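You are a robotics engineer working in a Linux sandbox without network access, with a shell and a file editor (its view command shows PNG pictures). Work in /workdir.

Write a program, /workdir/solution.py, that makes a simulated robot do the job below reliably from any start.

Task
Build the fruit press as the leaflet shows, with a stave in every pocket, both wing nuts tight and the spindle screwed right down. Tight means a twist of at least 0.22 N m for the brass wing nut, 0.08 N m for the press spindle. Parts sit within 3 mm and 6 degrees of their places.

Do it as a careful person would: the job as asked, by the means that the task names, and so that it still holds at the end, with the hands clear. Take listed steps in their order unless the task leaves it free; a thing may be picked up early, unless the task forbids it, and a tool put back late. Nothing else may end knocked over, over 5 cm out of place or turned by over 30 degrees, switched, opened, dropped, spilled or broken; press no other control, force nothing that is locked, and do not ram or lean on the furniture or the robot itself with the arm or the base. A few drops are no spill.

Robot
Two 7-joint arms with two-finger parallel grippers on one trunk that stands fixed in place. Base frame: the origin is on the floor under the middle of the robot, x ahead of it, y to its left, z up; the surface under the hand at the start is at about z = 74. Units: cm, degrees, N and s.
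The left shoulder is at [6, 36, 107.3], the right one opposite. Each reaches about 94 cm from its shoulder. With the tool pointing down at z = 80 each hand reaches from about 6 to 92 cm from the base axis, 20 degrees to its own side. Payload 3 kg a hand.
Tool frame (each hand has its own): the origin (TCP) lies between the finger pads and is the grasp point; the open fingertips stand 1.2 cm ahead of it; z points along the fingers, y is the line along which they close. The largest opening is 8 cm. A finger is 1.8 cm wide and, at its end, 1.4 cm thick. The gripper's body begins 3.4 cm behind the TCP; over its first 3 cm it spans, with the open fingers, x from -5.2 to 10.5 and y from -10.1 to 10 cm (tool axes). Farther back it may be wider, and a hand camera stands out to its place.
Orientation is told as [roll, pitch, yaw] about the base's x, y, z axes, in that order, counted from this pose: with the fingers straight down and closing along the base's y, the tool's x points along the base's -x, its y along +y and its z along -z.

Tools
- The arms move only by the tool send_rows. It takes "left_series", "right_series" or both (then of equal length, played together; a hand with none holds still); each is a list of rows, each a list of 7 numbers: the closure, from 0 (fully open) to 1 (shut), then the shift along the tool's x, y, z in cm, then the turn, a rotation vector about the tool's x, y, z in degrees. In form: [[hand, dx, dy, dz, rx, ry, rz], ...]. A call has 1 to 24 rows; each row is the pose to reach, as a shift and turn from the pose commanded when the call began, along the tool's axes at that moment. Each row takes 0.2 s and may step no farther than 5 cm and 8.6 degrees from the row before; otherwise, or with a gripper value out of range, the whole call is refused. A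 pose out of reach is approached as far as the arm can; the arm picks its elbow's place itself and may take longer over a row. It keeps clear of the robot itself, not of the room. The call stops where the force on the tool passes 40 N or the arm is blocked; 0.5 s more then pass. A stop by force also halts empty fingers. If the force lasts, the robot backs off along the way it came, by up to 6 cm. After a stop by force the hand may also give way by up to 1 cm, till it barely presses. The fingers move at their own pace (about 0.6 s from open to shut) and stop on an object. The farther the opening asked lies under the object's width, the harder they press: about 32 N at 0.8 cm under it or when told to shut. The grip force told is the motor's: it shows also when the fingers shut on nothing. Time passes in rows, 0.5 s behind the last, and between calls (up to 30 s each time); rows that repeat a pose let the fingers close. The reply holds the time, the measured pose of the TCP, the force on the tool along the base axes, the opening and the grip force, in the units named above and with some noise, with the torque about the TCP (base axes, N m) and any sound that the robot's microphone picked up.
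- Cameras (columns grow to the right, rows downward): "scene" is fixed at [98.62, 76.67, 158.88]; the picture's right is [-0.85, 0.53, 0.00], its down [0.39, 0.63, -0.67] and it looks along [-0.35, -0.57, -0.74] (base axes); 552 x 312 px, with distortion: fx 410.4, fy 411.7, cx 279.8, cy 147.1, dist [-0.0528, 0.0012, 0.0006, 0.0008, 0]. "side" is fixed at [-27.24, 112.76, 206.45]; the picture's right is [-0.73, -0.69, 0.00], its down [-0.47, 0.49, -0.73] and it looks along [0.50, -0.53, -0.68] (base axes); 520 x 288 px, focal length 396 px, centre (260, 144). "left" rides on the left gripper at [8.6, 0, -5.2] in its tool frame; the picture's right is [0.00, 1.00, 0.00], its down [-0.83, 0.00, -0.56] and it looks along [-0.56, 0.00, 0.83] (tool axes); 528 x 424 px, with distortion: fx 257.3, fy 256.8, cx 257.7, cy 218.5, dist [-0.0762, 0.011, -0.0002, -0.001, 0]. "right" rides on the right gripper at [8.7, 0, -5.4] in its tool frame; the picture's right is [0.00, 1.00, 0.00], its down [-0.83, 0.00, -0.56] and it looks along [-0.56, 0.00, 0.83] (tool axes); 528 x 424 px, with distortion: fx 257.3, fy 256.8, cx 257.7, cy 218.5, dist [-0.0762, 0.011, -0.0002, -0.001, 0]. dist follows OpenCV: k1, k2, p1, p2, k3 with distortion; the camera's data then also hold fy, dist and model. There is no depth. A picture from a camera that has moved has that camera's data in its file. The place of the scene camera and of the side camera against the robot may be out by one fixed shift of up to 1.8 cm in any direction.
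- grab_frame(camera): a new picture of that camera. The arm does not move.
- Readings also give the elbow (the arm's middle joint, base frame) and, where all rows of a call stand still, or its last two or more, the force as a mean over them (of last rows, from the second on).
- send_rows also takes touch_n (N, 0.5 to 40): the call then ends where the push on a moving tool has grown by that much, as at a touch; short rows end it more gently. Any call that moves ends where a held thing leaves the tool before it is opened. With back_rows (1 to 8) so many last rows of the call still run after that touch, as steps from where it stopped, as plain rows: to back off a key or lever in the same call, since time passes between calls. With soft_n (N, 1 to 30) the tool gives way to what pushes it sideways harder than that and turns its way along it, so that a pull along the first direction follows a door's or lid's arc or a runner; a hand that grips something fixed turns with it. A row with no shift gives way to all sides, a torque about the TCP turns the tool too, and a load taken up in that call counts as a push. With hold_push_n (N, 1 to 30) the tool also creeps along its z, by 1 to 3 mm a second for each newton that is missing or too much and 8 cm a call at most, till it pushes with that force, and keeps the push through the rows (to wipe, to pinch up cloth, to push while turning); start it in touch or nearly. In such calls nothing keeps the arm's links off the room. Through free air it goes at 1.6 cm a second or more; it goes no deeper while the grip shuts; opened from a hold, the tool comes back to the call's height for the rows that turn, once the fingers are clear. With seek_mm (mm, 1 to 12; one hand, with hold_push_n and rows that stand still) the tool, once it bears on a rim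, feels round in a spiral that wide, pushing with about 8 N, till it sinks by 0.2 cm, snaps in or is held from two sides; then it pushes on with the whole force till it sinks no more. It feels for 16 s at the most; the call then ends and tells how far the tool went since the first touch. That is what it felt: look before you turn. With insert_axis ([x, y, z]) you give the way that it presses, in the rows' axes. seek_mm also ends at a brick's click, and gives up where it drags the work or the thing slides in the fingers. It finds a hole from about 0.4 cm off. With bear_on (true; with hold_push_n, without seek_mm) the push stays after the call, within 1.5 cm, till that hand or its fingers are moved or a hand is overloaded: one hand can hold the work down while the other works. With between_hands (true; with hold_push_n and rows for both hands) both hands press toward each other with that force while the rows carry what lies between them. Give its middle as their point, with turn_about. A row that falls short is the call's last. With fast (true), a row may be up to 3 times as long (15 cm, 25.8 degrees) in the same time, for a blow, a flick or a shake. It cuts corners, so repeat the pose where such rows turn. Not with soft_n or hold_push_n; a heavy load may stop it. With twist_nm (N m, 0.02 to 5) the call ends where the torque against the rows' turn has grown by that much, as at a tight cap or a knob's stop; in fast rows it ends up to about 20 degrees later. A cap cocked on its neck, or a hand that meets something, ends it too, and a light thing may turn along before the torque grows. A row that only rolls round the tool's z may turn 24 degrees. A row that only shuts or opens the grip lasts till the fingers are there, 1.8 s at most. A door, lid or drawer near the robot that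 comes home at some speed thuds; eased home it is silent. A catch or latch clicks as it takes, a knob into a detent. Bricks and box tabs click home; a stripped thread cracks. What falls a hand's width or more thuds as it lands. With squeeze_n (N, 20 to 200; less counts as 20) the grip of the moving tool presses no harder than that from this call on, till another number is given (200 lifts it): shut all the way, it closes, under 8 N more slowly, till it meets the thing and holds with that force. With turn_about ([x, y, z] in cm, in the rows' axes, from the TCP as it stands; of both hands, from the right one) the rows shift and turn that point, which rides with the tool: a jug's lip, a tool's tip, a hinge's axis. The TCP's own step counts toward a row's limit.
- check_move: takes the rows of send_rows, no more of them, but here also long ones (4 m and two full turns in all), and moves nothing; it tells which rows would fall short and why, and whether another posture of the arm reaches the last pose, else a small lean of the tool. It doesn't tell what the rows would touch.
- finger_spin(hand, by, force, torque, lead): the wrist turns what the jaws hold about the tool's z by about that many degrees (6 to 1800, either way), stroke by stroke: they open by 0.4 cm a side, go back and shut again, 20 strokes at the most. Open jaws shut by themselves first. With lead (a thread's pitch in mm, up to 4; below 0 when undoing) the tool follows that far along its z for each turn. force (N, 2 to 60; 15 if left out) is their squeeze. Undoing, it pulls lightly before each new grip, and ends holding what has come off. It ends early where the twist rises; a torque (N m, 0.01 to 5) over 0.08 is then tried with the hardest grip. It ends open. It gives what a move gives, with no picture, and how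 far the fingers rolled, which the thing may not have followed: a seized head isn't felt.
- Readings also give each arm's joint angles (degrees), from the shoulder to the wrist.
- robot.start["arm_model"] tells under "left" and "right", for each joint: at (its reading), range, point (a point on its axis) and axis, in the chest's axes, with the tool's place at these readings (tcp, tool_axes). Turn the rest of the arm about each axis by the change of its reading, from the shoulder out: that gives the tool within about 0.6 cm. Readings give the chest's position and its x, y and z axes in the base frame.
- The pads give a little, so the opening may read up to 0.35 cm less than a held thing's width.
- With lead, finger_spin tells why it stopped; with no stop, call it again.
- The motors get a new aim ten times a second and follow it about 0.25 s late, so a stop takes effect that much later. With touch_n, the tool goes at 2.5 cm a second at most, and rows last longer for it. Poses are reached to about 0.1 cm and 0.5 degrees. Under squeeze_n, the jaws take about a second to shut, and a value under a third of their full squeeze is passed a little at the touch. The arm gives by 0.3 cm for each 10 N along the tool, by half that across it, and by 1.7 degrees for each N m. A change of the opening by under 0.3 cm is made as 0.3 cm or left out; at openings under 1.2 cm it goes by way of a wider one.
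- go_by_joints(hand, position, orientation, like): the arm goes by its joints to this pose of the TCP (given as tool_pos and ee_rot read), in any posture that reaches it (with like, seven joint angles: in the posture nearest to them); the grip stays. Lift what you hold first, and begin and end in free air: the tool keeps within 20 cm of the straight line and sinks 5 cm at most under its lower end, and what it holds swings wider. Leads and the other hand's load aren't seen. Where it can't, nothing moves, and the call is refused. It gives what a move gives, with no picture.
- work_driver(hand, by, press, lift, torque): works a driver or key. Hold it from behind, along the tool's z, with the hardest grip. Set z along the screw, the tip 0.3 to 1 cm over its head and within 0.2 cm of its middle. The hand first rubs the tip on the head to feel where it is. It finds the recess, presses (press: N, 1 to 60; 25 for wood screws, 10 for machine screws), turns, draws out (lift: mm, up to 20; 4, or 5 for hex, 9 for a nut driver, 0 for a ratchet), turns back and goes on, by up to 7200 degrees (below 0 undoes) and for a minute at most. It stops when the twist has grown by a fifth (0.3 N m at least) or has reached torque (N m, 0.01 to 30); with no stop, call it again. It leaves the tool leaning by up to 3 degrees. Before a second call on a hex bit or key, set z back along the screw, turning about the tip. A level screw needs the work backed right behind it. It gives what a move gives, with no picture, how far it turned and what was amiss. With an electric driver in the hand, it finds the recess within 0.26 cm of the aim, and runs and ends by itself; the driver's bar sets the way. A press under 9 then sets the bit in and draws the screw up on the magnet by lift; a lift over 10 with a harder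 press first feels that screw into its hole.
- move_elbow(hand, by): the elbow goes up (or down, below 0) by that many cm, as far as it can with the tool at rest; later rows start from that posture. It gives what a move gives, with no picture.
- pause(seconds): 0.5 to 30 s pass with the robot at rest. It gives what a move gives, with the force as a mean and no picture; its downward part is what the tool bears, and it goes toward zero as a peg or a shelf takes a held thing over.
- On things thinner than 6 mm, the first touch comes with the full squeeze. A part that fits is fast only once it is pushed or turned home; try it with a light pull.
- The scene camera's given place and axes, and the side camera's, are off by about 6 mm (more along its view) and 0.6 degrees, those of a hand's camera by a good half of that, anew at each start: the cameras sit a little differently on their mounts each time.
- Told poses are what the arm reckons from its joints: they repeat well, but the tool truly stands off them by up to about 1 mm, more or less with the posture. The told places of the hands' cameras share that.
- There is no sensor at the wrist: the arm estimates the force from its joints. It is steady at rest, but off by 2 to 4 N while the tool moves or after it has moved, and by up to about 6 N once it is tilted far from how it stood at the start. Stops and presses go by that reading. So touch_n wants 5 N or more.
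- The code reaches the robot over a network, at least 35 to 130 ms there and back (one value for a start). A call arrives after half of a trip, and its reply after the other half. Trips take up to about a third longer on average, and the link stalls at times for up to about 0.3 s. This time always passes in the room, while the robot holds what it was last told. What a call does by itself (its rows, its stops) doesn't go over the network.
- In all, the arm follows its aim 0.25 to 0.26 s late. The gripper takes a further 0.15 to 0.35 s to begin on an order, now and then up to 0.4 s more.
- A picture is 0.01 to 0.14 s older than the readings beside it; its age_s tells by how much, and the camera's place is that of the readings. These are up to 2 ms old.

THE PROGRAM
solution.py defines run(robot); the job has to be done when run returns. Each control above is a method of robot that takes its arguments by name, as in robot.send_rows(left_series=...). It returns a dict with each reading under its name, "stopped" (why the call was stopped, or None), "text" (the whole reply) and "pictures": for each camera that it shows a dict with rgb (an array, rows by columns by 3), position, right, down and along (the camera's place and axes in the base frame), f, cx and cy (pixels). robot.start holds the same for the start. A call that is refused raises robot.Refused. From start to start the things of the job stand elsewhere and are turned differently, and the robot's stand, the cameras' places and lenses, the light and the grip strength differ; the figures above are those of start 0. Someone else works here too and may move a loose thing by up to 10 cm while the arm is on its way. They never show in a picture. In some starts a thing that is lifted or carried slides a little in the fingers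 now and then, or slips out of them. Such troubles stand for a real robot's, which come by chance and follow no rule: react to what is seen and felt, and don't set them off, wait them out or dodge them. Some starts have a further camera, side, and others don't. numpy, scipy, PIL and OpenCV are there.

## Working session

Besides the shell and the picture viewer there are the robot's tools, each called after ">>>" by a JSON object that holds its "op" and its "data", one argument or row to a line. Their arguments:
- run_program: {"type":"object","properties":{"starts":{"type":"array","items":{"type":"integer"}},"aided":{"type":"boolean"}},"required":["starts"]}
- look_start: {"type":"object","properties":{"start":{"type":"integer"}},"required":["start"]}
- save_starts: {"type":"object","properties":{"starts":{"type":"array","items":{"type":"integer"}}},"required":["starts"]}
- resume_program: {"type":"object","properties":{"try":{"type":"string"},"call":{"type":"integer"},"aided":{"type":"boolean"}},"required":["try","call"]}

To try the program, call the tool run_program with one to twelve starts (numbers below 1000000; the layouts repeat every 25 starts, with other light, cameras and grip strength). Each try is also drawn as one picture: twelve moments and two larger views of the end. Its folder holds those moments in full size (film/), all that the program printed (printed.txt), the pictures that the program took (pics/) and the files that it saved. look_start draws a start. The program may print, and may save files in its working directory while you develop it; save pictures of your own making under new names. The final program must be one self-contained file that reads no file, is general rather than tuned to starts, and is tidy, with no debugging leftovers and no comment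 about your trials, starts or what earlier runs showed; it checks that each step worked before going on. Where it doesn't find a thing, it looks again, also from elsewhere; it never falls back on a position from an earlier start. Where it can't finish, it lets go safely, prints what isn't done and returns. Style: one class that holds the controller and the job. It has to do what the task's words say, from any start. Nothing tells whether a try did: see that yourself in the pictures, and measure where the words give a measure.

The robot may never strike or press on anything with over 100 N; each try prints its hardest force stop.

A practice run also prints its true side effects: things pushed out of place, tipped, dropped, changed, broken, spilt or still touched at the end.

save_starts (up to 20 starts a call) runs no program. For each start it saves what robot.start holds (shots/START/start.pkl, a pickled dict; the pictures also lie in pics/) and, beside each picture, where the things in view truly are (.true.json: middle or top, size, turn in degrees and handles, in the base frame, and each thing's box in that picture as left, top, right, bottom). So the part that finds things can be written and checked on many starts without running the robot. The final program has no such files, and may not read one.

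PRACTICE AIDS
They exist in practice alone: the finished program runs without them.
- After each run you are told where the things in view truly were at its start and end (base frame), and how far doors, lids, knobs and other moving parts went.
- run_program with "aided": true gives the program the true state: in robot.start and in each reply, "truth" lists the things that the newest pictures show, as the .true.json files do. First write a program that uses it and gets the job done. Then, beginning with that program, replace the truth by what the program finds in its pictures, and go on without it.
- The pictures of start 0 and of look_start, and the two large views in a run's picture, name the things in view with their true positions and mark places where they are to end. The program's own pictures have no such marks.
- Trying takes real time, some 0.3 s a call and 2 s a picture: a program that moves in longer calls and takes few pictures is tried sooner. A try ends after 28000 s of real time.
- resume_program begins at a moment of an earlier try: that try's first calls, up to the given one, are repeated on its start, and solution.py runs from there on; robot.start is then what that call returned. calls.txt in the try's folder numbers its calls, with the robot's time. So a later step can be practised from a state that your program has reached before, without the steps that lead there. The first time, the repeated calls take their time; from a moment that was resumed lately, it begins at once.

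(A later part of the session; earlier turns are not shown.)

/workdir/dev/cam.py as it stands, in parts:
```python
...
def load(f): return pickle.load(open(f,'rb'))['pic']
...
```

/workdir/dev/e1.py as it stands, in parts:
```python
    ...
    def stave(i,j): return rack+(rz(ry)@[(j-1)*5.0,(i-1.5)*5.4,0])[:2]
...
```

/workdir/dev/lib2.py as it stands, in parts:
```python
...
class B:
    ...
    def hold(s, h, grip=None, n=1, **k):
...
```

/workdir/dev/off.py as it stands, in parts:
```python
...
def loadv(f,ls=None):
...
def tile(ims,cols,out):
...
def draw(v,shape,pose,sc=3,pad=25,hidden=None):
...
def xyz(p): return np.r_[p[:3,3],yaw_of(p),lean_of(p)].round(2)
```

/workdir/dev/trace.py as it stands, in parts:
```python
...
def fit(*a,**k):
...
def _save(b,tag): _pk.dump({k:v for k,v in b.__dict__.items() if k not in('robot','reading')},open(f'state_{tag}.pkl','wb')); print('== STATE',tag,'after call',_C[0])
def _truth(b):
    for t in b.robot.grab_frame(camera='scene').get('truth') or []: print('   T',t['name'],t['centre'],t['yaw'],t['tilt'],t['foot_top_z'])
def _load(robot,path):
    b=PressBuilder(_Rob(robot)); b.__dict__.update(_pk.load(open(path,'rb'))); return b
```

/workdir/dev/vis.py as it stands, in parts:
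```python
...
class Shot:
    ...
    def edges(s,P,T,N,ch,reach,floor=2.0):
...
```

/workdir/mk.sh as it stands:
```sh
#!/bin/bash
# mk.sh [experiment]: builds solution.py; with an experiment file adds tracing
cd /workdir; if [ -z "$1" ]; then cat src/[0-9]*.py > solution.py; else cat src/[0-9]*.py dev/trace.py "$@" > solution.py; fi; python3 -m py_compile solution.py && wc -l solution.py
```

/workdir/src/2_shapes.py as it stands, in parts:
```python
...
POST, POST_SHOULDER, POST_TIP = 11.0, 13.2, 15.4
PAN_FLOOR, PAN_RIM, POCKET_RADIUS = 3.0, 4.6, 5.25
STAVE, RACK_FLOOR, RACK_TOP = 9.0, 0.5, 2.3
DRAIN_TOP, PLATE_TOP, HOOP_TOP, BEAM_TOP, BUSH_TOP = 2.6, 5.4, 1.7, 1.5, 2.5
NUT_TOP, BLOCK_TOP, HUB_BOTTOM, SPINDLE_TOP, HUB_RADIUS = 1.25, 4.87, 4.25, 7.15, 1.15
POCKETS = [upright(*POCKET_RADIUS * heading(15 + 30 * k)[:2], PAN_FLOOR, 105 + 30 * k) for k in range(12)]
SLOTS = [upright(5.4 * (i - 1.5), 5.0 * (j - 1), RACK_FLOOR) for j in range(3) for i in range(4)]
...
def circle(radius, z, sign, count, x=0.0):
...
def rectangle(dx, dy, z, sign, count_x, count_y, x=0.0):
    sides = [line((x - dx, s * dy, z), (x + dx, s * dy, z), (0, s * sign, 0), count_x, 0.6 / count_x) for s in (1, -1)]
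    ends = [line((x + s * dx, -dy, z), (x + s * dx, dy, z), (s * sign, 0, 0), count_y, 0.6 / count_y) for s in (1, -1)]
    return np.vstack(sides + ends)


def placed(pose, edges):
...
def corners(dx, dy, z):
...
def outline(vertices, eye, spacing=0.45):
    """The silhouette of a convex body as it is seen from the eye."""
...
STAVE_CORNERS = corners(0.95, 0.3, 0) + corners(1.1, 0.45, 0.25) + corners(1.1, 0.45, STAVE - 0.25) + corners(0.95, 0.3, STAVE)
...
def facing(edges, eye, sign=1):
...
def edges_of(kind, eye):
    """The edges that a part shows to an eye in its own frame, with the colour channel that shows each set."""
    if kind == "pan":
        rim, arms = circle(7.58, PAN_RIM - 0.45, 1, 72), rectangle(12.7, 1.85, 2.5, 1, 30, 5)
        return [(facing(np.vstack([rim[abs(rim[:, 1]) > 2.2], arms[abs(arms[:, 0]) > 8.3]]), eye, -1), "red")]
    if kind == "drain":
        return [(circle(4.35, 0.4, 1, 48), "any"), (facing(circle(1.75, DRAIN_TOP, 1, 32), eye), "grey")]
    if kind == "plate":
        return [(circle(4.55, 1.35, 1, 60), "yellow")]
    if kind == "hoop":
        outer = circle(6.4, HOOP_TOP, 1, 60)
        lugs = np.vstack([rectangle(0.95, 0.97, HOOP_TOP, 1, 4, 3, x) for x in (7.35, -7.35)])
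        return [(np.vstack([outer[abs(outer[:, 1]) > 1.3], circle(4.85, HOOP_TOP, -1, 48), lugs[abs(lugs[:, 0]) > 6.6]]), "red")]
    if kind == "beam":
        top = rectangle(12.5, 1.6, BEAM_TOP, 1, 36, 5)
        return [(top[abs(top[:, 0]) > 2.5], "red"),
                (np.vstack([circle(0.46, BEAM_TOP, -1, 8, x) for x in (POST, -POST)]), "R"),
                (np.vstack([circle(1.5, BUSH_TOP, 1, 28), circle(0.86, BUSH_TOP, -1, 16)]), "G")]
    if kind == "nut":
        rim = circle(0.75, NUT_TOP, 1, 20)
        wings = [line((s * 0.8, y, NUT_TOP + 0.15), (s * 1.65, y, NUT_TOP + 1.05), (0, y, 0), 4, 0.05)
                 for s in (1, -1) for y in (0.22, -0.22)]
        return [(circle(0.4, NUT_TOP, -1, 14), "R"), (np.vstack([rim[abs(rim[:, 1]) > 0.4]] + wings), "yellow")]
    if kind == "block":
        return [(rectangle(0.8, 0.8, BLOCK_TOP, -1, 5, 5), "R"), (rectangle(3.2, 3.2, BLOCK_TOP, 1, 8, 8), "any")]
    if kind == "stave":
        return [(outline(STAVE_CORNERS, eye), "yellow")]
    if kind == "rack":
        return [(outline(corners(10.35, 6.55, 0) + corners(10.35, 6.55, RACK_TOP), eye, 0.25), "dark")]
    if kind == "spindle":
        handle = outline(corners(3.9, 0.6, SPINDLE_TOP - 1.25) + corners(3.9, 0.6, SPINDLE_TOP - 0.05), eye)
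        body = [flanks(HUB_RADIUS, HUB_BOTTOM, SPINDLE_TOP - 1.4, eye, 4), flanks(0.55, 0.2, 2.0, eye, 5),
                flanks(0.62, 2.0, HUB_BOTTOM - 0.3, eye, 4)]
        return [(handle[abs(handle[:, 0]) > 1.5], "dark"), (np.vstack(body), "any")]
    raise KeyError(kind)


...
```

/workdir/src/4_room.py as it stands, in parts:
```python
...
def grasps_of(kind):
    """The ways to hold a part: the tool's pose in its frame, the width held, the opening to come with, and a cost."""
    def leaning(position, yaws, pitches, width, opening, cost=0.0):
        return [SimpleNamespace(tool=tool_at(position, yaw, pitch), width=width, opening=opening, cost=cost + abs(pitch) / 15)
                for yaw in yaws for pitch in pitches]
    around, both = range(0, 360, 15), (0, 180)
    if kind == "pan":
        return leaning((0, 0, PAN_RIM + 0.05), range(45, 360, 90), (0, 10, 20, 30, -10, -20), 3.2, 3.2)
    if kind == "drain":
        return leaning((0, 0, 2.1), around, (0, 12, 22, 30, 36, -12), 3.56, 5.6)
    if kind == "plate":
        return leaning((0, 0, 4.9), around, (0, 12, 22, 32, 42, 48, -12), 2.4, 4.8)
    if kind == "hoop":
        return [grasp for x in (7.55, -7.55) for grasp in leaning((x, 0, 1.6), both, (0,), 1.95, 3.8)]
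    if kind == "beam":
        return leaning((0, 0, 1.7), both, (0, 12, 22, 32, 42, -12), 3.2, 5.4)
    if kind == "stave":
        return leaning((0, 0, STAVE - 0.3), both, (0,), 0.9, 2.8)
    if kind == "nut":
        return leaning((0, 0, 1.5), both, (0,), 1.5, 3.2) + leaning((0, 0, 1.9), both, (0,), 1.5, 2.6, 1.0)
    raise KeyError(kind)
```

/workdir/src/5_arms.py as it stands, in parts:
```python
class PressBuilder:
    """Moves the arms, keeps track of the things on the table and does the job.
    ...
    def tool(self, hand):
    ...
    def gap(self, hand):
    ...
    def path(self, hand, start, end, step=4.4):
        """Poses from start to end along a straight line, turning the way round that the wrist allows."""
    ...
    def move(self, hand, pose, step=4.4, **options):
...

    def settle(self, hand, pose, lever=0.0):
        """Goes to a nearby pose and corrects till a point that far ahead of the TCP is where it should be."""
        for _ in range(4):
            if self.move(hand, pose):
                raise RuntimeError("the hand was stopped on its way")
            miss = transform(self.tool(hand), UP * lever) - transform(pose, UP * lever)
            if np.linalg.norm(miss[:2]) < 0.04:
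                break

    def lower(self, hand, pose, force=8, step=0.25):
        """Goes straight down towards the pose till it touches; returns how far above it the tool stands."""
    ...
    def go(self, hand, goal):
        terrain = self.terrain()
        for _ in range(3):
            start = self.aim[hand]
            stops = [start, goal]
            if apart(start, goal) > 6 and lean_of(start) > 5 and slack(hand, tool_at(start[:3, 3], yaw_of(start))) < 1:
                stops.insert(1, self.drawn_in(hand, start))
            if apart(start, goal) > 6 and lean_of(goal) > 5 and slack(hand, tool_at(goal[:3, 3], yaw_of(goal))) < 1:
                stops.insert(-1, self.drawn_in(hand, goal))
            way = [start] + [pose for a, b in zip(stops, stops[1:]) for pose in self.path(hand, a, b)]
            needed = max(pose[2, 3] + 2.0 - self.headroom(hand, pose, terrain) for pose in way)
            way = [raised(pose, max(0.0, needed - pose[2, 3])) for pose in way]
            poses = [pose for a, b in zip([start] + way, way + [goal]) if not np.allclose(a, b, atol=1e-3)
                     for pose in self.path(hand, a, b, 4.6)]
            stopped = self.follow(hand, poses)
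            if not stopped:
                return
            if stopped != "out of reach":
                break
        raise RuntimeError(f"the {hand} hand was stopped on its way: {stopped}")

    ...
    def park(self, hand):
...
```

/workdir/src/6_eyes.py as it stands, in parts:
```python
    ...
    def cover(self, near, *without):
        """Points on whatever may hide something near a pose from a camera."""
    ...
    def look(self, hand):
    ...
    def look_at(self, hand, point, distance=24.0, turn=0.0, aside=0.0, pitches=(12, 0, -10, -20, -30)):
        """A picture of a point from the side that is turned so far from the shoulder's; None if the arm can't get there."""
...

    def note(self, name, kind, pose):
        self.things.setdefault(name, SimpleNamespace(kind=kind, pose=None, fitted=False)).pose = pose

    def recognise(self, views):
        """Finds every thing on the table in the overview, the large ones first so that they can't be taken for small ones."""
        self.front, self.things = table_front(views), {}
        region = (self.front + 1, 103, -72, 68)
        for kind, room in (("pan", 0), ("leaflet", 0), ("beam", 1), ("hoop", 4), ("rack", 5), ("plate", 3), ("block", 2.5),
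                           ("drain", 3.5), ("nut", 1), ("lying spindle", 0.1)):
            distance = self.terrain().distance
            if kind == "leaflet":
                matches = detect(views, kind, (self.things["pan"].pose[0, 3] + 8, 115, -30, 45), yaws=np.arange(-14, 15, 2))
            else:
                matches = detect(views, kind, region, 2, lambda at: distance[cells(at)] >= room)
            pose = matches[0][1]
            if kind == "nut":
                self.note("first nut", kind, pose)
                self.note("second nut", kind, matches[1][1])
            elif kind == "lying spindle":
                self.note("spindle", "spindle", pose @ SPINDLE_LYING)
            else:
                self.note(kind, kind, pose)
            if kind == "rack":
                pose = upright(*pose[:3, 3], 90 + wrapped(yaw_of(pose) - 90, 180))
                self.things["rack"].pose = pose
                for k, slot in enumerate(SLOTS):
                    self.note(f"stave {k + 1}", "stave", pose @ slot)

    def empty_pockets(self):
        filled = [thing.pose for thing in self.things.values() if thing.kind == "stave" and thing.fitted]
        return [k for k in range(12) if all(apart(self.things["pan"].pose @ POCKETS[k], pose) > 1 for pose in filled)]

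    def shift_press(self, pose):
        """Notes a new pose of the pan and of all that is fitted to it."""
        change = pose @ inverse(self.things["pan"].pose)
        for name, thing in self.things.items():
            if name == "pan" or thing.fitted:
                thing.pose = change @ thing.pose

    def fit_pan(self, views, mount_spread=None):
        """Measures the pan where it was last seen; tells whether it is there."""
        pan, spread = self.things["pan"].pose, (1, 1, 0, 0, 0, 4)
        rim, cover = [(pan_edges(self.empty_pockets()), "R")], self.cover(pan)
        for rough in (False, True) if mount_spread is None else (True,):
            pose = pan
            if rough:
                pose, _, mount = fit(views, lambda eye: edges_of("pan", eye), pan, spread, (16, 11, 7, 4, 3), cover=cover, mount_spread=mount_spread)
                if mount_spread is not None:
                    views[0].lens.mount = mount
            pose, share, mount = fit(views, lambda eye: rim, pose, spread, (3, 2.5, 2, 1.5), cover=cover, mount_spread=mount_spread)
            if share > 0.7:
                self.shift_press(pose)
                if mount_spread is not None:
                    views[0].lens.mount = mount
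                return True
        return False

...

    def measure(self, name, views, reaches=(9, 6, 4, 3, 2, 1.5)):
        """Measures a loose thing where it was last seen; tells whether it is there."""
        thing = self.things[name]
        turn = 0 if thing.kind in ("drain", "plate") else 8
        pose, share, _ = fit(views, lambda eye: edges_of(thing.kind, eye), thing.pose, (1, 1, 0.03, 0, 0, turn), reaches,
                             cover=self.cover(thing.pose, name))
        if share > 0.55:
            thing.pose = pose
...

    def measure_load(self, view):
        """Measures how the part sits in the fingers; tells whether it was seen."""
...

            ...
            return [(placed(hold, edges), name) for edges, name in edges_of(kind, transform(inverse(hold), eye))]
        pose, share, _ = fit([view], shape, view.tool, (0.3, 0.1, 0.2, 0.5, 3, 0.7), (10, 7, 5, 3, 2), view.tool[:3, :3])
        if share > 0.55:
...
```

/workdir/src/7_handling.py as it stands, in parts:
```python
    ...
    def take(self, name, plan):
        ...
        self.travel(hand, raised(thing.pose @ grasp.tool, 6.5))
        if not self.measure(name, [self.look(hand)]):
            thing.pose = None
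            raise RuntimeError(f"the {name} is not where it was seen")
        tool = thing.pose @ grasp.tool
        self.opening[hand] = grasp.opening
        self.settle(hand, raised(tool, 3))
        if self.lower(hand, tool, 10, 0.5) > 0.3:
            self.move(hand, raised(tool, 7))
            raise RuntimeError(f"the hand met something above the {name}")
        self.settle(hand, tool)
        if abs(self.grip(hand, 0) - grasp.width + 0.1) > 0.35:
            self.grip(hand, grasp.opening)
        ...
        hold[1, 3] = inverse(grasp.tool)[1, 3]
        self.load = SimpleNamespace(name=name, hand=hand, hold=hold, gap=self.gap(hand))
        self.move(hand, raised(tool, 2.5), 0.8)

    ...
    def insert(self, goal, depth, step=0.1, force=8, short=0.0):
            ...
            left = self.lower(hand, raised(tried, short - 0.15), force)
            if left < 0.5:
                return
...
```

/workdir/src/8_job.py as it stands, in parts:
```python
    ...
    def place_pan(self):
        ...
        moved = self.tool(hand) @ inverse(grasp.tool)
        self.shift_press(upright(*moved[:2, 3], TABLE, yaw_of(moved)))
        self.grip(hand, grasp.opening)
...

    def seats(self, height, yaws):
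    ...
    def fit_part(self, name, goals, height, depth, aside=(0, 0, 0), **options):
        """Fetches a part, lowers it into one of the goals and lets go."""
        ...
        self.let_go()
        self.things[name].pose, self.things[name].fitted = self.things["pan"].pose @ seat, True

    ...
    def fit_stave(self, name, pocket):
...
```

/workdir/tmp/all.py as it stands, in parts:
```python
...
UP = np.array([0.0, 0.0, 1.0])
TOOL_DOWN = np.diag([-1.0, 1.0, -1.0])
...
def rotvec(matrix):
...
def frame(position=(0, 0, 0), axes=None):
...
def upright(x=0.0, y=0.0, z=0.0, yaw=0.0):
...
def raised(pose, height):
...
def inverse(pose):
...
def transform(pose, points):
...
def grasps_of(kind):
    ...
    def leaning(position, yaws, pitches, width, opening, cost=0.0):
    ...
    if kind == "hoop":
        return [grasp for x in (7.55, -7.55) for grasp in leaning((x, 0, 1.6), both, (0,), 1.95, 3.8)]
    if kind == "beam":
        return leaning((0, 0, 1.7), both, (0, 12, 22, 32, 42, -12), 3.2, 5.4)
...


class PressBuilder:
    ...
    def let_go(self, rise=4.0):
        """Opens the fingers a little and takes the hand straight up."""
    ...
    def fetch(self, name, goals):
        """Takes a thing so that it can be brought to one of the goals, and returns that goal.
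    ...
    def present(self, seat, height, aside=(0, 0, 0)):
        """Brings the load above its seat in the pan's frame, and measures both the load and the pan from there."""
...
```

View /workdir/tmp/o.png

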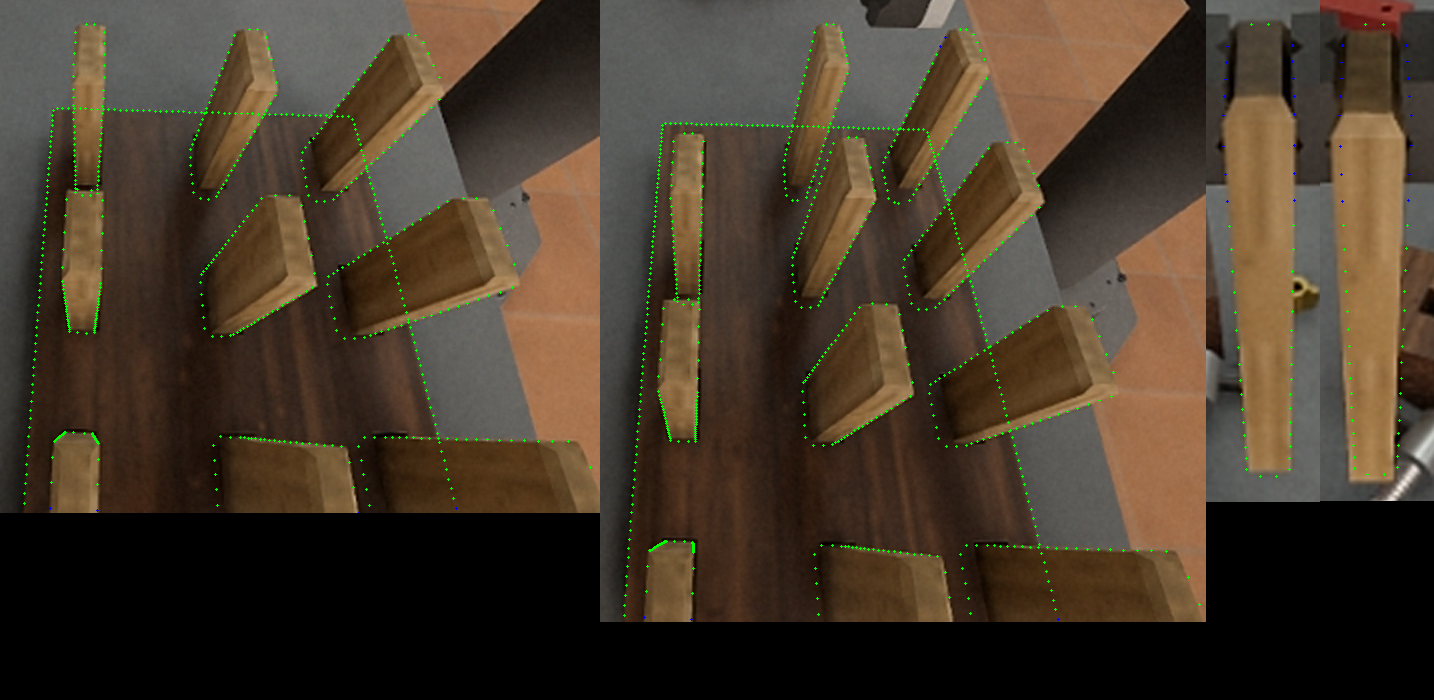

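```bash
cd /workdir && python3 - <<'E'
def sub(p,a,b,n=1):
    s=open(p).read(); assert a in s,(p,a); open(p,'w').write(s.replace(a,b) if n==0 else s.replace(a,b,n))
sub('src/2_shapes.py','corners(10.35, 6.55, 0) + corners(10.35, 6.55, RACK_TOP)','corners(10.35, 6.47, 0) + corners(10.35, 6.47, RACK_TOP)')
sub('src/2_shapes.py','''        return [(outline(STAVE_CORNERS, eye), "yellow")]
''','''        return [(outline(STAVE_CORNERS, eye), "yellow"), (facing(rectangle(0.95, 0.3, STAVE, 1, 0, 4), eye), "any")]
''')
sub('src/2_shapes.py','''(0, s * sign, 0), count_x, 0.6 / count_x)''','''(0, s * sign, 0), count_x, 0.6 / max(count_x, 1))''')
sub('src/6_eyes.py','''    def note(self, name, kind, pose):
        self.things.setdefault(name, SimpleNamespace(kind=kind, pose=None, fitted=False)).pose = pose
''','''    def note(self, name, kind, pose, carrier=None):
        self.things[name] = SimpleNamespace(kind=kind, pose=pose, carrier=carrier)

    def riders(self, name):
        return [thing for thing in self.things.values() if thing.carrier == name]

    def shift(self, name, pose):
        """Notes a new pose of a thing and of all that stands in it."""
        for thing in self.riders(name):
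            thing.pose = pose @ inverse(self.things[name].pose) @ thing.pose
        self.things[name].pose = pose
''')
sub('src/6_eyes.py','"stave", pose @ slot)','"stave", pose @ slot, "rack")')
sub('src/6_eyes.py','''for thing in self.things.values() if thing.kind == "stave" and thing.fitted]''','''for thing in self.riders("pan") if thing.kind == "stave"]''')
s=open('src/6_eyes.py').read(); a=s.index('    def shift_press'); b=s.index('    def fit_pan'); s=s[:a]+s[b:]; s=s.replace('self.shift_press(pose)','self.shift("pan", pose)')
a=s.index('    def measure(self'); b=s.index('    def measure_load')
s=s[:a]+'''    def measure(self, name, views, reaches=(12, 8, 5, 3, 2, 1.5)):
        """Measures a thing on the table where it was last seen; tells whether it is there."""
        thing = self.things[name]
        slots = [inverse(thing.pose) @ stave.pose for stave in self.riders(name) if stave.kind == "stave"]

        def shape(eye):
            staves = [placed(slot, outline(STAVE_CORNERS, transform(inverse(slot), eye))) for slot in slots]
            return edges_of(thing.kind, eye) + [(edges[edges[:, 2] > RACK_TOP + 0.5], "yellow") for edges in staves]
        turn = 0 if thing.kind in ("drain", "plate") else 8
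        pose, share, _ = fit(views, shape, thing.pose, (1, 1, 0, 0, 0, turn), reaches, cover=self.cover(thing.pose, name))
        if share > 0.55:
            self.shift(name, pose)
        return share > 0.55

'''+s[b:]
s=s.replace("(0.3, 0.1, 0.2, 0.5, 3, 0.7), (10, 7, 5, 3, 2)","(0.3, 0.05, 0.1, 0.5, 3, 0.7), (10, 7, 5, 3, 2)")
open('src/6_eyes.py','w').write(s)
sub('src/8_job.py','self.shift_press(upright','self.shift("pan", upright')
sub('src/8_job.py','self.things[name].pose, self.things[name].fitted = self.things["pan"].pose @ seat, True','self.note(name, self.things[name].kind, self.things["pan"].pose @ seat, "pan")')
sub('src/7_handling.py','''        if not self.measure(name, [self.look(hand)]):
            thing.pose = None
''','''        if not self.measure(thing.carrier or name, [self.look(hand)]):
            thing.pose = None
''')
sub('src/7_handling.py','''        self.settle(hand, raised(tool, 3))
        if self.lower(hand, tool, 10, 0.5) > 0.3:''','''        self.move(hand, raised(tool, 3))
        if self.lower(hand, tool, 10, 0.5) > 0.3:''')
sub('src/7_handling.py','''        self.settle(hand, tool)
''','''        self.settle(hand, tool, within=0.07)
''')
sub('src/7_handling.py','''        self.load = SimpleNamespace(name=name, hand=hand, hold=hold, gap=self.gap(hand))
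''','''        self.load, thing.carrier = SimpleNamespace(name=name, hand=hand, hold=hold, gap=self.gap(hand)), None
''')
sub('src/7_handling.py','if left < 0.5:','if left < depth / 2:')
sub('src/5_arms.py','def settle(self, hand, pose, lever=0.0):','def settle(self, hand, pose, lever=0.0, within=0.045):')
sub('src/5_arms.py','np.linalg.norm(miss[:2]) < 0.04:','np.linalg.norm(miss[:2]) < within:')
sub('src/5_arms.py','''            poses = [pose for a, b in zip([start] + way, way + [goal]) if not np.allclose(a, b, atol=1e-3)
                     for pose in self.path(hand, a, b, 4.6)]
''','''            across = [pose for a, b in zip(way, way[1:]) for pose in self.path(hand, a, b, 4.6)]
            poses = self.path(hand, start, way[0]) + way[:1] + across + way[-1:] + self.path(hand, way[-1], goal)
''')
sub('src/4_room.py','(0, 0, STAVE - 0.3), both, (0,), 0.9, 2.8)','(0, 0, STAVE - 0.3), both, (0,), 0.9, 3.4)')
s=open('src/8_job.py').read().rstrip('\n')+'''

    def fit_hoop(self):
        self.fit_part("hoop", self.seats(HOOP_SEAT, (90, -90)), 4.0, 1.0)

    def fit_plate(self):
        self.fit_part("plate", self.seats(PAN_FLOOR + DRAIN_TOP, range(0, 360, 15)), 12.0, 7.0)

    def fit_beam(self):
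        self.fit_part("beam", self.seats(POST_SHOULDER, (0, 180)), 8.0, POST_TIP - POST_SHOULDER)
'''
open('src/8_job.py','w').write(s)
sub('src/2_shapes.py','POCKETS = [','HOOP_SEAT = PAN_FLOOR + STAVE - 1.2\nPOCKETS = [')
sub('dev/trace.py',"b.__dict__.update(_pk.load(open(path,'rb'))); return b","""b.__dict__.update(_pk.load(open(path,'rb')))
    for t in b.things.values():
        if not hasattr(t,'carrier'): t.carrier='pan' if t.fitted else 'rack' if t.kind=='stave' else None
    return b""")
E
cat > dev/x2.py <<'E'
def run(robot):
    b=_load(robot,'/workdir/runs/011_start0/state_drain.pkl'); _C[0]=84
    for k in range(12): b.fit_stave(f'stave {k+1}',(k+6)%12)
    _save(b,'staves'); b.park('left'); _truth(b)
    m=transform(b.things['pan'].pose,UP*12)
    b.look_at('right',m,20,0,0,(12,0,-10)); b.look_at('right',m,20,60,0,(-20,-10))
    _save(b,'looked'); print('end')
E
./mk.sh dev/x2.py; cat > tmp/c3.py <<'E'
exec(open('/workdir/dev/off.py').read())
for n in (4,6):
    v=loadv(f'runs/011_start0/v00{n}_*.pkl'); b=PressBuilder.__new__(PressBuilder); b.things=v.d['things']; b.load=v.d['load']
    print(b.measure_load(v),b.load.hold[:3,3],rotvec(b.load.hold@frame(axes=TOOL_DOWN)), transform(v.tool@b.load.hold,UP*4.5))
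E
python3 tmp/c3.py
```

```text
1128 solution.py
True [-0.17  -0.023  8.72 ] [  -0.241    0.999 -179.898] [49.624  8.275 95.48 ]
True [0.164 0.09  8.613] [ -1.554   0.55  179.88 ] [50.613  4.469 95.517]
```

>>> {"op": "resume_program", "data": {
  "try": "011_start0",
  "call": 84,
  "aided": true
}}

```text
start 0: the program ran to its end; ended at 410 s after 209 calls; force stops 0; side effects: none; picture: runs/012_start0/film.png
truly, at the start (base frame, cm): press pan middle [67.7, 14.7, 81.7], turned -173.0 degrees; drain plate middle [89.2, 35.8, 75.3], turned 173.0 degrees; beech stave middle [49.4, 49.0, 79.0], turned -86.0 degrees; beech stave middle [49.7, 43.6, 79.0], turned -86.0 degrees; beech stave middle [50.1, 38.2, 79.0], turned -86.0 degrees; beech stave middle [50.5, 32.8, 79.0], turned -86.0 degrees; beech stave middle [54.4, 49.3, 79.0], turned -86.0 degrees; beech stave middle [54.7, 43.9, 79.0], turned -86.0 degrees; beech stave middle [55.1, 38.6, 79.0], turned -86.0 degrees; beech stave middle [55.5, 33.2, 79.0], turned -86.0 degrees; beech stave middle [59.3, 49.7, 79.0], turned -86.0 degrees; beech stave middle [59.7, 44.3, 79.0], turned -86.0 degrees; beech stave middle [60.1, 38.9, 79.0], turned -86.0 degrees; beech stave middle [60.5, 33.5, 79.0], turned -86.0 degrees; red hoop middle [72.5, -11.6, 74.8], turned -95.0 degrees; pressure plate middle [71.2, 47.6, 76.7], turned -87.0 degrees
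truly, at the end (base frame, cm): press pan middle [58.4, 9.3, 81.7], turned 163.0 degrees; drain plate middle [58.1, 8.1, 78.3], turned -40.0 degrees; beech stave middle [53.5, 10.9, 81.5], turned -122.0 degrees; beech stave middle [55.5, 12.8, 81.5], turned -152.0 degrees; beech stave middle [58.2, 13.4, 81.5], turned -3.0 degrees; beech stave middle [60.8, 12.6, 81.5], turned -33.0 degrees; beech stave middle [62.7, 10.5, 81.5], turned -62.0 degrees; beech stave middle [63.3, 7.9, 81.5], turned -92.0 degrees; beech stave middle [62.4, 5.3, 81.5], turned -122.0 degrees; beech stave middle [60.5, 3.5, 81.5], turned -152.0 degrees; beech stave middle [57.8, 2.8, 81.5], turned -2.0 degrees; beech stave middle [55.2, 3.6, 81.5], turned -32.0 degrees; beech stave middle [53.3, 5.6, 81.5], turned -62.0 degrees; beech stave middle [52.8, 8.3, 81.5], turned -92.0 degrees; red hoop middle [72.5, -11.6, 74.8], turned -95.0 degrees; pressure plate middle [71.2, 47.6, 76.7], turned -87.0 degrees
03] 
    lower left -0.01 err [ 0.03 -0.06] [ 0.01 -0.1  -0.22] c254 t356.0 l [ 49.75  43.48  83.19 -86.2    0.1 ] F[0.2, -1.0, 1.1] M[0.2, 0.2, 0.11] gap 3.42
  took stave 11 cost 1.9 at [  49.72   43.54   74.5  -265.98    0.  ] c257 t359.4 l [ 49.71  43.58  85.72 -86.2    0.  ] F[-0.1, -0.6, -1.2] M[0.07, 0.13, -0.02] gap 0.82
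     v22 fit share 0.76 moved [ 0.02  0.03 -0.01] [-0.08 -0.28  0.04] 
    hold [0.1  0.01 8.72] [  0.32   0.16 179.84]
     v22 fit share 0.89 moved [0.01 0.03 0.  ] [ 0.    0.   -0.03] 
    pan True [ 57.95   8.08  74.   -17.36   0.  ]
    lower left 0.16 err [0.02 0.03] [-0.32  0.17  0.03] c265 t369.5 l [  55.48   12.73   85.73 -152.5     0.51] F[0.0, -0.8, 4.3] M[0.25, 0.06, 0.05] gap 0.82
     v23 fit share 0.78 moved [-0.02  0.02  0.  ] [ 0.    0.   -0.13] 
    lower left 0.04 err [ 0.03 -0.02] [-0.31  0.08 -0.08] c272 t380.1 l [ 49.37  48.94  83.24 -86.2    0.32] F[0.2, -0.6, 1.2] M[-0.09, 0.13, 0.13] gap 3.38
  took stave 12 cost 2.1 at [  49.34   48.96   74.5  -266.12    0.  ] c275 t383.6 l [ 49.28  48.96  85.61 -86.2    0.32] F[1.2, -0.9, -0.7] M[0.15, 0.24, -0.04] gap 0.82
     v24 fit share 0.95 moved [-0.01 -0.13 -0.04] [ 0.56 -0.01 -0.21] 
    hold [0.03 0.01 8.77] [  -1.22    0.3  -179.87]
     v24 fit share 0.83 moved [-0.03 -0.01  0.  ] [ 0.    0.   -0.26] 
    pan True [ 57.92   8.07  74.   -17.62   0.  ]
    lower left 0.10 err [-0.01 -0.06] [0.31 0.15 0.3 ] c282 t393.0 l [  53.5    10.94   85.72 -122.2     0.61] F[-0.3, -1.1, 4.3] M[0.11, -0.03, 0.18] gap 0.82
== STATE staves after call 284
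   T press pan [58.4, 9.3, 81.7] 163.0 0 [74.0, 89.4]
   T drain plate [58.1, 8.1, 78.3] -40.0 0 [77.0, 79.6]
   T beech stave [53.5, 10.9, 81.5] -122.0 0 [77.0, 86.0]
   T beech stave [55.5, 12.8, 81.5] -152.0 0 [77.0, 86.0]
   T beech stave [58.2, 13.4, 81.5] -3.0 0 [77.0, 86.0]
   T beech stave [60.8, 12.6, 81.5] -33.0 0 [77.0, 86.0]
   T beech stave [62.7, 10.5, 81.5] -62.0 0 [77.0, 86.0]
   T beech stave [63.3, 7.9, 81.5] -92.0 0 [77.0, 86.0]
   T beech stave [62.4, 5.3, 81.5] -122.0 0 [77.0, 86.0]
   T beech stave [60.5, 3.5, 81.5] -152.0 0 [77.0, 86.0]
   T beech stave [57.8, 2.8, 81.5] -2.0 0 [77.0, 86.0]
   T beech stave [55.2, 3.6, 81.5] -32.0 0 [77.0, 86.0]
   T beech stave [53.3, 5.6, 81.5] -62.0 0 [77.0, 86.0]
   T beech stave [52.8, 8.3, 81.5] -92.0 0 [77.0, 86.0]
   T red hoop [72.5, -11.6, 74.8] -95.0 0 [74.0, 75.7]
   T pressure plate [71.2, 47.6, 76.7] -87.0 0 [74.0, 79.4]
== STATE looked after call 293
end
```

```bash
cd /workdir && grep -c 'lower left' runs/012_start0/printed.txt; grep -E 'hold|pan True| stop' runs/012_start0/printed.txt | cut -c1-70 | paste - - | head -14; grep 'fit share' runs/012_start0/printed.txt | awk '{printf "%s ",$4}'; python3 - <<'E'
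exec(open('/workdir/dev/off.py').read())
ims=[]
for n in (25,26):
    v=loadv(f'runs/012_start0/v0{n}_*.pkl'); ims.append(draw(v,lambda e:[(circle(7.5,4,1,8),''),(circle(6,12,1,8),'')],v.d['things']['pan'].pose,3)[::-1,::-1])
tile(ims,2,'tmp/o.png')
E
```

```text
24
    hold [-0.02  0.07  8.66] [  -0.21   -0.42 -179.77]	    pan True [ 57.93   8.06  74.   -17.35   0.  ]
    hold [ 0.17 -0.01  8.56] [   0.46    0.27 -179.71]	    pan True [ 57.92   8.05  74.   -17.31   0.  ]
    lower left 0.28 err [ 0.   -0.01] [ 0.02 -0.02 -0.09] c117 t163.2 	    hold [-0.03 -0.03  8.69] [ -0.26  -0.15 179.87]
    pan True [ 57.96   8.02  74.   -17.29   0.  ]	    hold [0.04 0.01 8.7 ] [  -0.31   -0.37 -179.9 ]
    pan True [ 57.95   7.99  74.   -17.27   0.  ]	    hold [-0.04 -0.    8.67] [   0.16    0.41 -179.99]
    pan True [ 57.95   8.06  74.   -17.34   0.  ]	    hold [-0.04 -0.01  8.63] [ -0.76  -0.39 179.99]
    pan True [ 57.94   8.03  74.   -17.31   0.  ]	    lower left 0.27 err [0.03 0.01] [-0.12 -0.22 -0.08] c184 t257.6 l 
    hold [0.01 0.09 8.65] [  -0.08   -0.47 -179.56]	    pan True [ 57.97   8.04  74.   -17.32   0.  ]
    hold [ 0.05 -0.02  8.85] [  0.89  -0.4  180.  ]	    pan True [ 57.95   8.05  74.   -17.29   0.  ]
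    hold [-0.01 -0.02  8.75] [  0.46  -0.17 179.98]	    pan True [ 57.95   8.01  74.   -17.33   0.  ]
    hold [-0.04  0.02  8.68] [  0.06   0.12 179.97]	    pan True [ 57.94   8.04  74.   -17.33   0.  ]
    hold [0.1  0.01 8.72] [  0.32   0.16 179.84]	    pan True [ 57.95   8.08  74.   -17.36   0.  ]
    hold [0.03 0.01 8.77] [  -1.22    0.3  -179.87]	    pan True [ 57.92   8.07  74.   -17.62   0.  ]
0.86 0.97 0.97 0.78 0.95 0.99 0.73 1.00 0.99 0.73 1.00 0.98 0.84 0.85 0.94 0.81 0.95 0.92 0.73 0.97 0.88 0.82 1.00 0.85 0.84 1.00 0.83 0.83 1.00 0.86 0.69 0.76 0.89 0.78 0.95 0.83 
```

View /workdir/tmp/o.png

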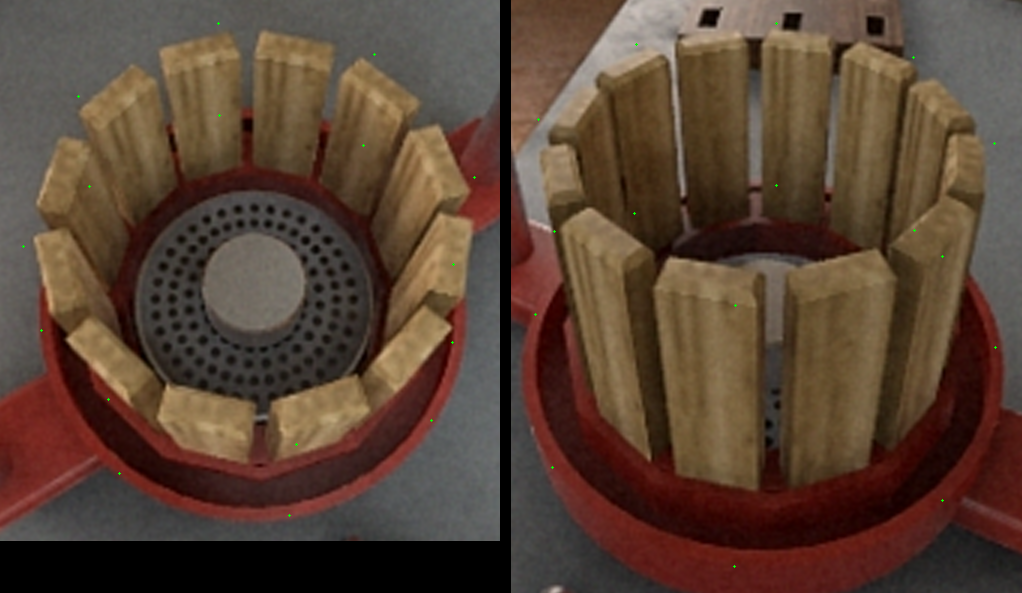

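```bash
cd /workdir; cat > dev/x2.py <<'E'
def run(robot):
    b=_load(robot,'/workdir/runs/012_start0/state_looked.pkl'); _C[0]=293
    seat=inverse(b.things['pan'].pose)@b.fetch('hoop',b.seats(HOOP_SEAT,(90,-90))); h=b.load.hand
    _save(b,'hoopheld'); b.look(h); _truth(b,'hoop')
    b.present(seat,4.0); _truth(b,'hoop')
    goal=b.things['pan'].pose@seat; tool=goal@inverse(b.load.hold)
    b.settle(h,raised(tool,1.6)); b.look(h); _truth(b,'hoop')
    b.lower(h,raised(tool,-1),8); b.look(h); _truth(b,'hoop')
    b.let_go(); b.look(h); _truth(b,'hoop'); b.note('hoop','hoop',goal,'pan'); _save(b,'hoop')
    m=transform(b.things['pan'].pose,UP*12); b.look_at(h,m,16,60,0,(-30,-20,-10))
    b.fit_plate(); _truth(b,'plate'); _save(b,'plate')
    b.fit_beam(); _save(b,'beam'); b.look_at('right',m,25,0,0); print('end')
E
python3 - <<'E'
p='/workdir/dev/trace.py'; s=open(p).read()
s=s.replace("def _truth(b):","def _truth(b,w=''):").replace("or []: print('   T'","or []:\n        if w in t['name']: print('   T'")
open(p,'w').write(s)
E
./mk.sh dev/x2.py
```

```text
1134 solution.py
```

>>> {"op": "resume_program", "data": {
  "try": "012_start0",
  "call": 293,
  "aided": true
}}

```text
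start 0: the program crashed; ended at 429 s after 15 calls; force stops 0; side effects: press hoop is still touched; picture: runs/013_start0/film.png
truly, at the start (base frame, cm): press pan middle [67.7, 14.7, 81.7], turned -173.0 degrees; drain plate middle [89.2, 35.8, 75.3], turned 173.0 degrees; beech stave middle [49.4, 49.0, 79.0], turned -86.0 degrees; beech stave middle [49.7, 43.6, 79.0], turned -86.0 degrees; beech stave middle [50.1, 38.2, 79.0], turned -86.0 degrees; beech stave middle [50.5, 32.8, 79.0], turned -86.0 degrees; beech stave middle [54.4, 49.3, 79.0], turned -86.0 degrees; beech stave middle [54.7, 43.9, 79.0], turned -86.0 degrees; beech stave middle [55.1, 38.6, 79.0], turned -86.0 degrees; beech stave middle [55.5, 33.2, 79.0], turned -86.0 degrees; beech stave middle [59.3, 49.7, 79.0], turned -86.0 degrees; beech stave middle [59.7, 44.3, 79.0], turned -86.0 degrees; beech stave middle [60.1, 38.9, 79.0], turned -86.0 degrees; beech stave middle [60.5, 33.5, 79.0], turned -86.0 degrees; red hoop middle [72.5, -11.6, 74.8], turned -95.0 degrees; pressure plate middle [71.2, 47.6, 76.7], turned -87.0 degrees
truly, at the end (base frame, cm): press pan middle [58.4, 9.3, 81.7], turned 163.0 degrees; drain plate middle [58.1, 8.1, 78.3], turned -40.0 degrees; beech stave middle [53.5, 10.9, 81.5], turned -122.0 degrees; beech stave middle [55.5, 12.8, 81.5], turned -152.0 degrees; beech stave middle [58.2, 13.4, 81.5], turned -3.0 degrees; beech stave middle [60.8, 12.6, 81.5], turned -33.0 degrees; beech stave middle [62.7, 10.5, 81.5], turned -62.0 degrees; beech stave middle [63.3, 7.9, 81.5], turned -92.0 degrees; beech stave middle [62.4, 5.3, 81.5], turned -122.0 degrees; beech stave middle [60.5, 3.5, 81.5], turned -152.0 degrees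; beech stave middle [57.8, 2.8, 81.5], turned -2.0 degrees; beech stave middle [55.2, 3.6, 81.5], turned -32.0 degrees; beech stave middle [53.3, 5.6, 81.5], turned -62.0 degrees; beech stave middle [52.8, 8.3, 81.5], turned -92.0 degrees; red hoop middle [57.9, 8.1, 89.7], turned -17.0 degrees; pressure plate middle [71.2, 47.6, 76.7], turned -87.0 degrees
     v1 fit share 0.77 moved [0.01 0.07 0.  ] [0.   0.   2.24] 
    lower left 0.02 err [ 0.01 -0.05] [ 0.09 -0.11 -0.04] c299 t419.4 r [ 65.   -11.04  75.62  -5.3    0.14] F[1.7, -0.2, -0.8] M[-0.01, 0.3, 0.18] gap 3.78
  took hoop cost 1.6 at [  72.51  -11.68   74.   -185.26    0.  ] c302 t422.7 r [ 64.95 -11.01  78.04  -5.3    0.22] F[0.3, -0.3, -1.6] M[0.12, 0.27, -0.17] gap 1.97
== STATE hoopheld after call 302
   T red hoop [72.5, -11.7, 77.3] -95.0 0 [76.4, 78.2]
     v3 fit share 0.00 moved [0. 0. 0.] [0. 0. 0.] 
    hold [-7.56  0.    1.63] [  0.16  -0.31 179.96]
Traceback (most recent call last):
  File "solution.py", line 1127, in run
    b.present(seat,4.0); _truth(b,'hoop')
    ~~~~~~~~~^^^^^^^^^^
  File "solution.py", line 971, in present
    raise RuntimeError(f"the {self.load.name} is not seen in the fingers")
RuntimeError: the hoop is not seen in the fingers
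```

```bash
cd /workdir && python3 - <<'E'
exec(open('/workdir/dev/off.py').read())
ims=[]
for n in (1,2,3):
    v=loadv(f'runs/013_start0/v00{n}_*.pkl'); p=v.d['things']['hoop'].pose if n==1 else v.tool@v.d['load'].hold
    ims.append(draw(v,lambda e:edges_of('hoop',e),p,1,1000)[::-1,::-1])
tile(ims,3,'tmp/o.png')
E
```

```text
(no output)
```

View /workdir/tmp/o.png

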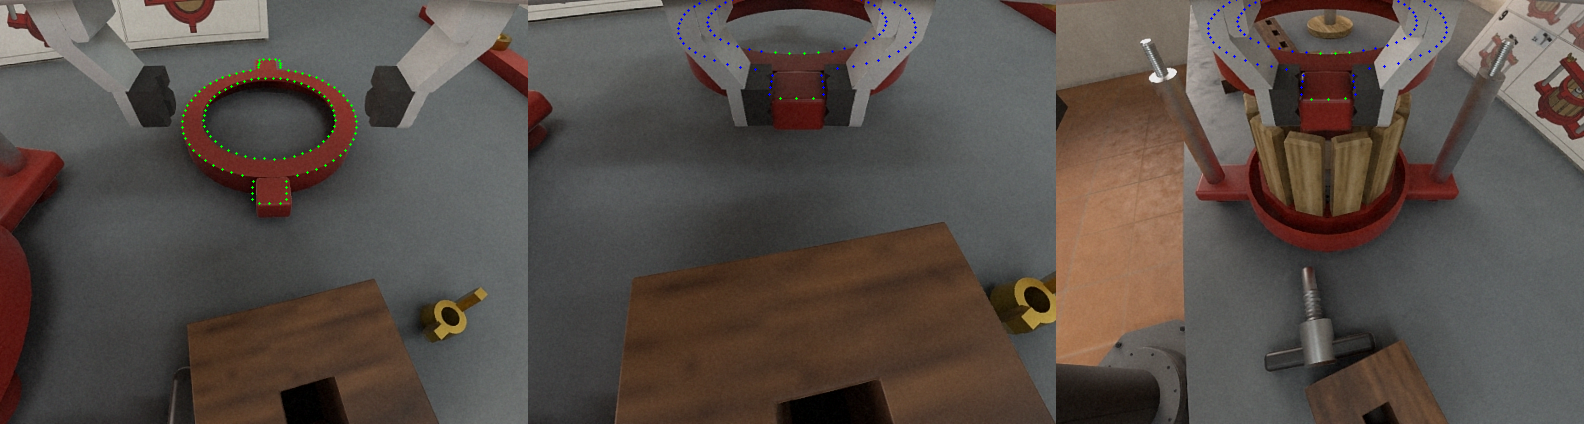

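```bash
cd /workdir && cat > tmp/sub.py <<'E'
def sub(p,a,b,n=1):
    p='/workdir/src/'+[f for f in __import__('os').listdir('/workdir/src') if f.startswith(str(p))][0] if isinstance(p,int) else p
    s=open(p).read(); assert a in s,(p,a); open(p,'w').write(s.replace(a,b) if n==0 else s.replace(a,b,n))
def cut(p,a,b,new):
    p='/workdir/src/'+[f for f in __import__('os').listdir('/workdir/src') if f.startswith(str(p))][0] if isinstance(p,int) else p
    s=open(p).read(); i=s.index(a); j=s.index(b,i+1) if b else len(s); open(p,'w').write(s[:i]+new+s[j:])
E
python3 - <<'E'
exec(open('/workdir/tmp/sub.py').read())
cut(2,'''    if kind == "hoop":
        outer''','    if kind == "beam":','''    if kind == "hoop":
        outer = np.vstack([facing(circle(6.4, HOOP_TOP, 1, 72), eye, -1), facing(circle(6.4, 0, 1, 72), eye)])
        lugs = np.vstack([outline(np.add(corners(1, 0.99, 0) + corners(1, 0.99, HOOP_TOP), (x, 0, 0)), eye, 0.3) for x in (7.4, -7.4)])
        return [(np.vstack([outer[abs(outer[:, 1]) > 1.5], circle(4.85, HOOP_TOP, -1, 60), lugs[abs(lugs[:, 0]) > 7.3]]), "red")]
''')
sub(4,'''        return [grasp for x in (7.55, -7.55) for grasp in leaning((x, 0, 1.6), both, (0,), 1.95, 3.8)]
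''','''        return [grasp for x in (7.55, -7.55) for yaw in both
                for grasp in leaning((x, 0, 1.5), (yaw,), (0, 12, 22, 32, -12), 2.0, 3.8, 0.0 if (x > 0) == (yaw == 0) else 1.5)]
''')
exec(open('/workdir/dev/off.py').read())
ims=[]
for n in (1,2,3):
    v=loadv(f'runs/013_start0/v00{n}_*.pkl'); b=PressBuilder.__new__(PressBuilder); b.things=v.d['things']; b.load=v.d['load']
    if n==1: print(b.measure('hoop',[v])); p=b.things['hoop'].pose; print(xyz(p))
    else: print(b.measure_load(v),b.load.hold[:3,3],rotvec(b.load.hold@frame(axes=TOOL_DOWN))); p=v.tool@b.load.hold
    ims.append(draw(v,lambda e:edges_of('hoop',e),p,2)[::-1,::-1])
tile(ims,3,'tmp/o.png')
E
./mk.sh dev/x2.py
```

```text
True
[  72.51  -11.69   74.   -185.32    0.  ]
True [-7.84  -0.039  2.406] [ -10.086    0.369 -179.545]
True [-7.849  0.145  2.201] [  7.893  -0.888 178.772]
1135 solution.py
```

>>> {"op": "resume_program", "data": {
  "try": "012_start0",
  "call": 293,
  "aided": true
}}

```text
start 0: the program crashed; ended at 438 s after 17 calls; force stops 0; side effects: press hoop is still touched; picture: runs/014_start0/film.png
truly, at the start (base frame, cm): press pan middle [67.7, 14.7, 81.7], turned -173.0 degrees; drain plate middle [89.2, 35.8, 75.3], turned 173.0 degrees; beech stave middle [49.4, 49.0, 79.0], turned -86.0 degrees; beech stave middle [49.7, 43.6, 79.0], turned -86.0 degrees; beech stave middle [50.1, 38.2, 79.0], turned -86.0 degrees; beech stave middle [50.5, 32.8, 79.0], turned -86.0 degrees; beech stave middle [54.4, 49.3, 79.0], turned -86.0 degrees; beech stave middle [54.7, 43.9, 79.0], turned -86.0 degrees; beech stave middle [55.1, 38.6, 79.0], turned -86.0 degrees; beech stave middle [55.5, 33.2, 79.0], turned -86.0 degrees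; beech stave middle [59.3, 49.7, 79.0], turned -86.0 degrees; beech stave middle [59.7, 44.3, 79.0], turned -86.0 degrees; beech stave middle [60.1, 38.9, 79.0], turned -86.0 degrees; beech stave middle [60.5, 33.5, 79.0], turned -86.0 degrees; red hoop middle [72.5, -11.6, 74.8], turned -95.0 degrees; pressure plate middle [71.2, 47.6, 76.7], turned -87.0 degrees
truly, at the end (base frame, cm): press pan middle [58.4, 9.3, 81.7], turned 163.0 degrees; drain plate middle [58.1, 8.1, 78.3], turned -40.0 degrees; beech stave middle [53.5, 10.9, 81.5], turned -122.0 degrees; beech stave middle [55.5, 12.8, 81.5], turned -152.0 degrees; beech stave middle [58.2, 13.4, 81.5], turned -3.0 degrees; beech stave middle [60.8, 12.6, 81.5], turned -33.0 degrees; beech stave middle [62.7, 10.5, 81.5], turned -62.0 degrees; beech stave middle [63.3, 7.9, 81.5], turned -92.0 degrees; beech stave middle [62.4, 5.3, 81.5], turned -122.0 degrees; beech stave middle [60.5, 3.5, 81.5], turned -152.0 degrees; beech stave middle [57.8, 2.8, 81.5], turned -2.0 degrees; beech stave middle [55.2, 3.6, 81.5], turned -32.0 degrees; beech stave middle [53.3, 5.6, 81.5], turned -62.0 degrees; beech stave middle [52.8, 8.3, 81.5], turned -92.0 degrees; red hoop middle [57.9, 7.9, 89.6], turned -17.0 degrees; pressure plate middle [71.2, 47.6, 76.7], turned -87.0 degrees
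     v1 fit share 0.57 moved [0.13 0.07 0.  ] [0.   0.   2.48] 
    lower left -0.01 err [-0.03 -0.03] [-0.19  0.12  0.02] c301 t428.4 l [  65.08  -11.04   75.49 -185.      0.22] F[-0.1, 0.0, 0.6] M[-0.01, 0.09, -0.01] gap 3.81
  took hoop cost 1.8 at [  72.63  -11.68   74.   -185.02    0.  ] c304 t432.0 l [  65.07  -11.     77.94 -185.1     0.22] F[0.9, -0.2, -1.3] M[0.18, 0.38, 0.09] gap 1.97
== STATE hoopheld after call 304
   T red hoop [72.5, -11.7, 77.3] -95.0 0 [76.4, 78.2]
     v3 fit share 0.57 moved [-0.04  0.05 -0.06] [-2.56 -2.81  1.95] 
    hold [ 7.58 -0.22  1.77] [-3.25 -1.48 -1.94]
     v3 fit share 0.23 moved [ 0.13 -0.02  0.  ] [ 0.    0.   -0.54] 
     v3 fit share 0.00 moved [0. 0. 0.] [0. 0. 0.] 
     v3 fit share 0.23 moved [ 0.13 -0.02  0.  ] [ 0.    0.   -0.54] 
    pan False [ 57.92   8.07  74.   -17.62   0.  ]
Traceback (most recent call last):
  File "solution.py", line 1128, in run
    b.present(seat,4.0); _truth(b,'hoop')
    ~~~~~~~~~^^^^^^^^^^
  File "solution.py", line 974, in present
    raise RuntimeError("the pan is not where it was seen")
RuntimeError: the pan is not where it was seen
```

```bash
cd /workdir && python3 - <<'E'
exec(open('/workdir/dev/off.py').read())
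ims=[]
for f in ('014_start0/v001','014_start0/v002','014_start0/v003','013_start0/v002'):
    v=loadv(f'runs/{f}_*.pkl')
    if v.d['load']:
        p=v.tool@v.d['load'].hold
        if '014' in f: p=frame((-0.12,0,0))@p
    else: p=upright(72.51,-11.68,74,-185.1)
    ims.append(cv2.resize(draw(v,lambda e:edges_of('hoop',e),p,2,1000)[::-1,::-1][:560,:],None,fx=0.75,fy=0.75,interpolation=cv2.INTER_AREA))
tile(ims,2,'tmp/o.png')
E
```

```text
(no output)
```

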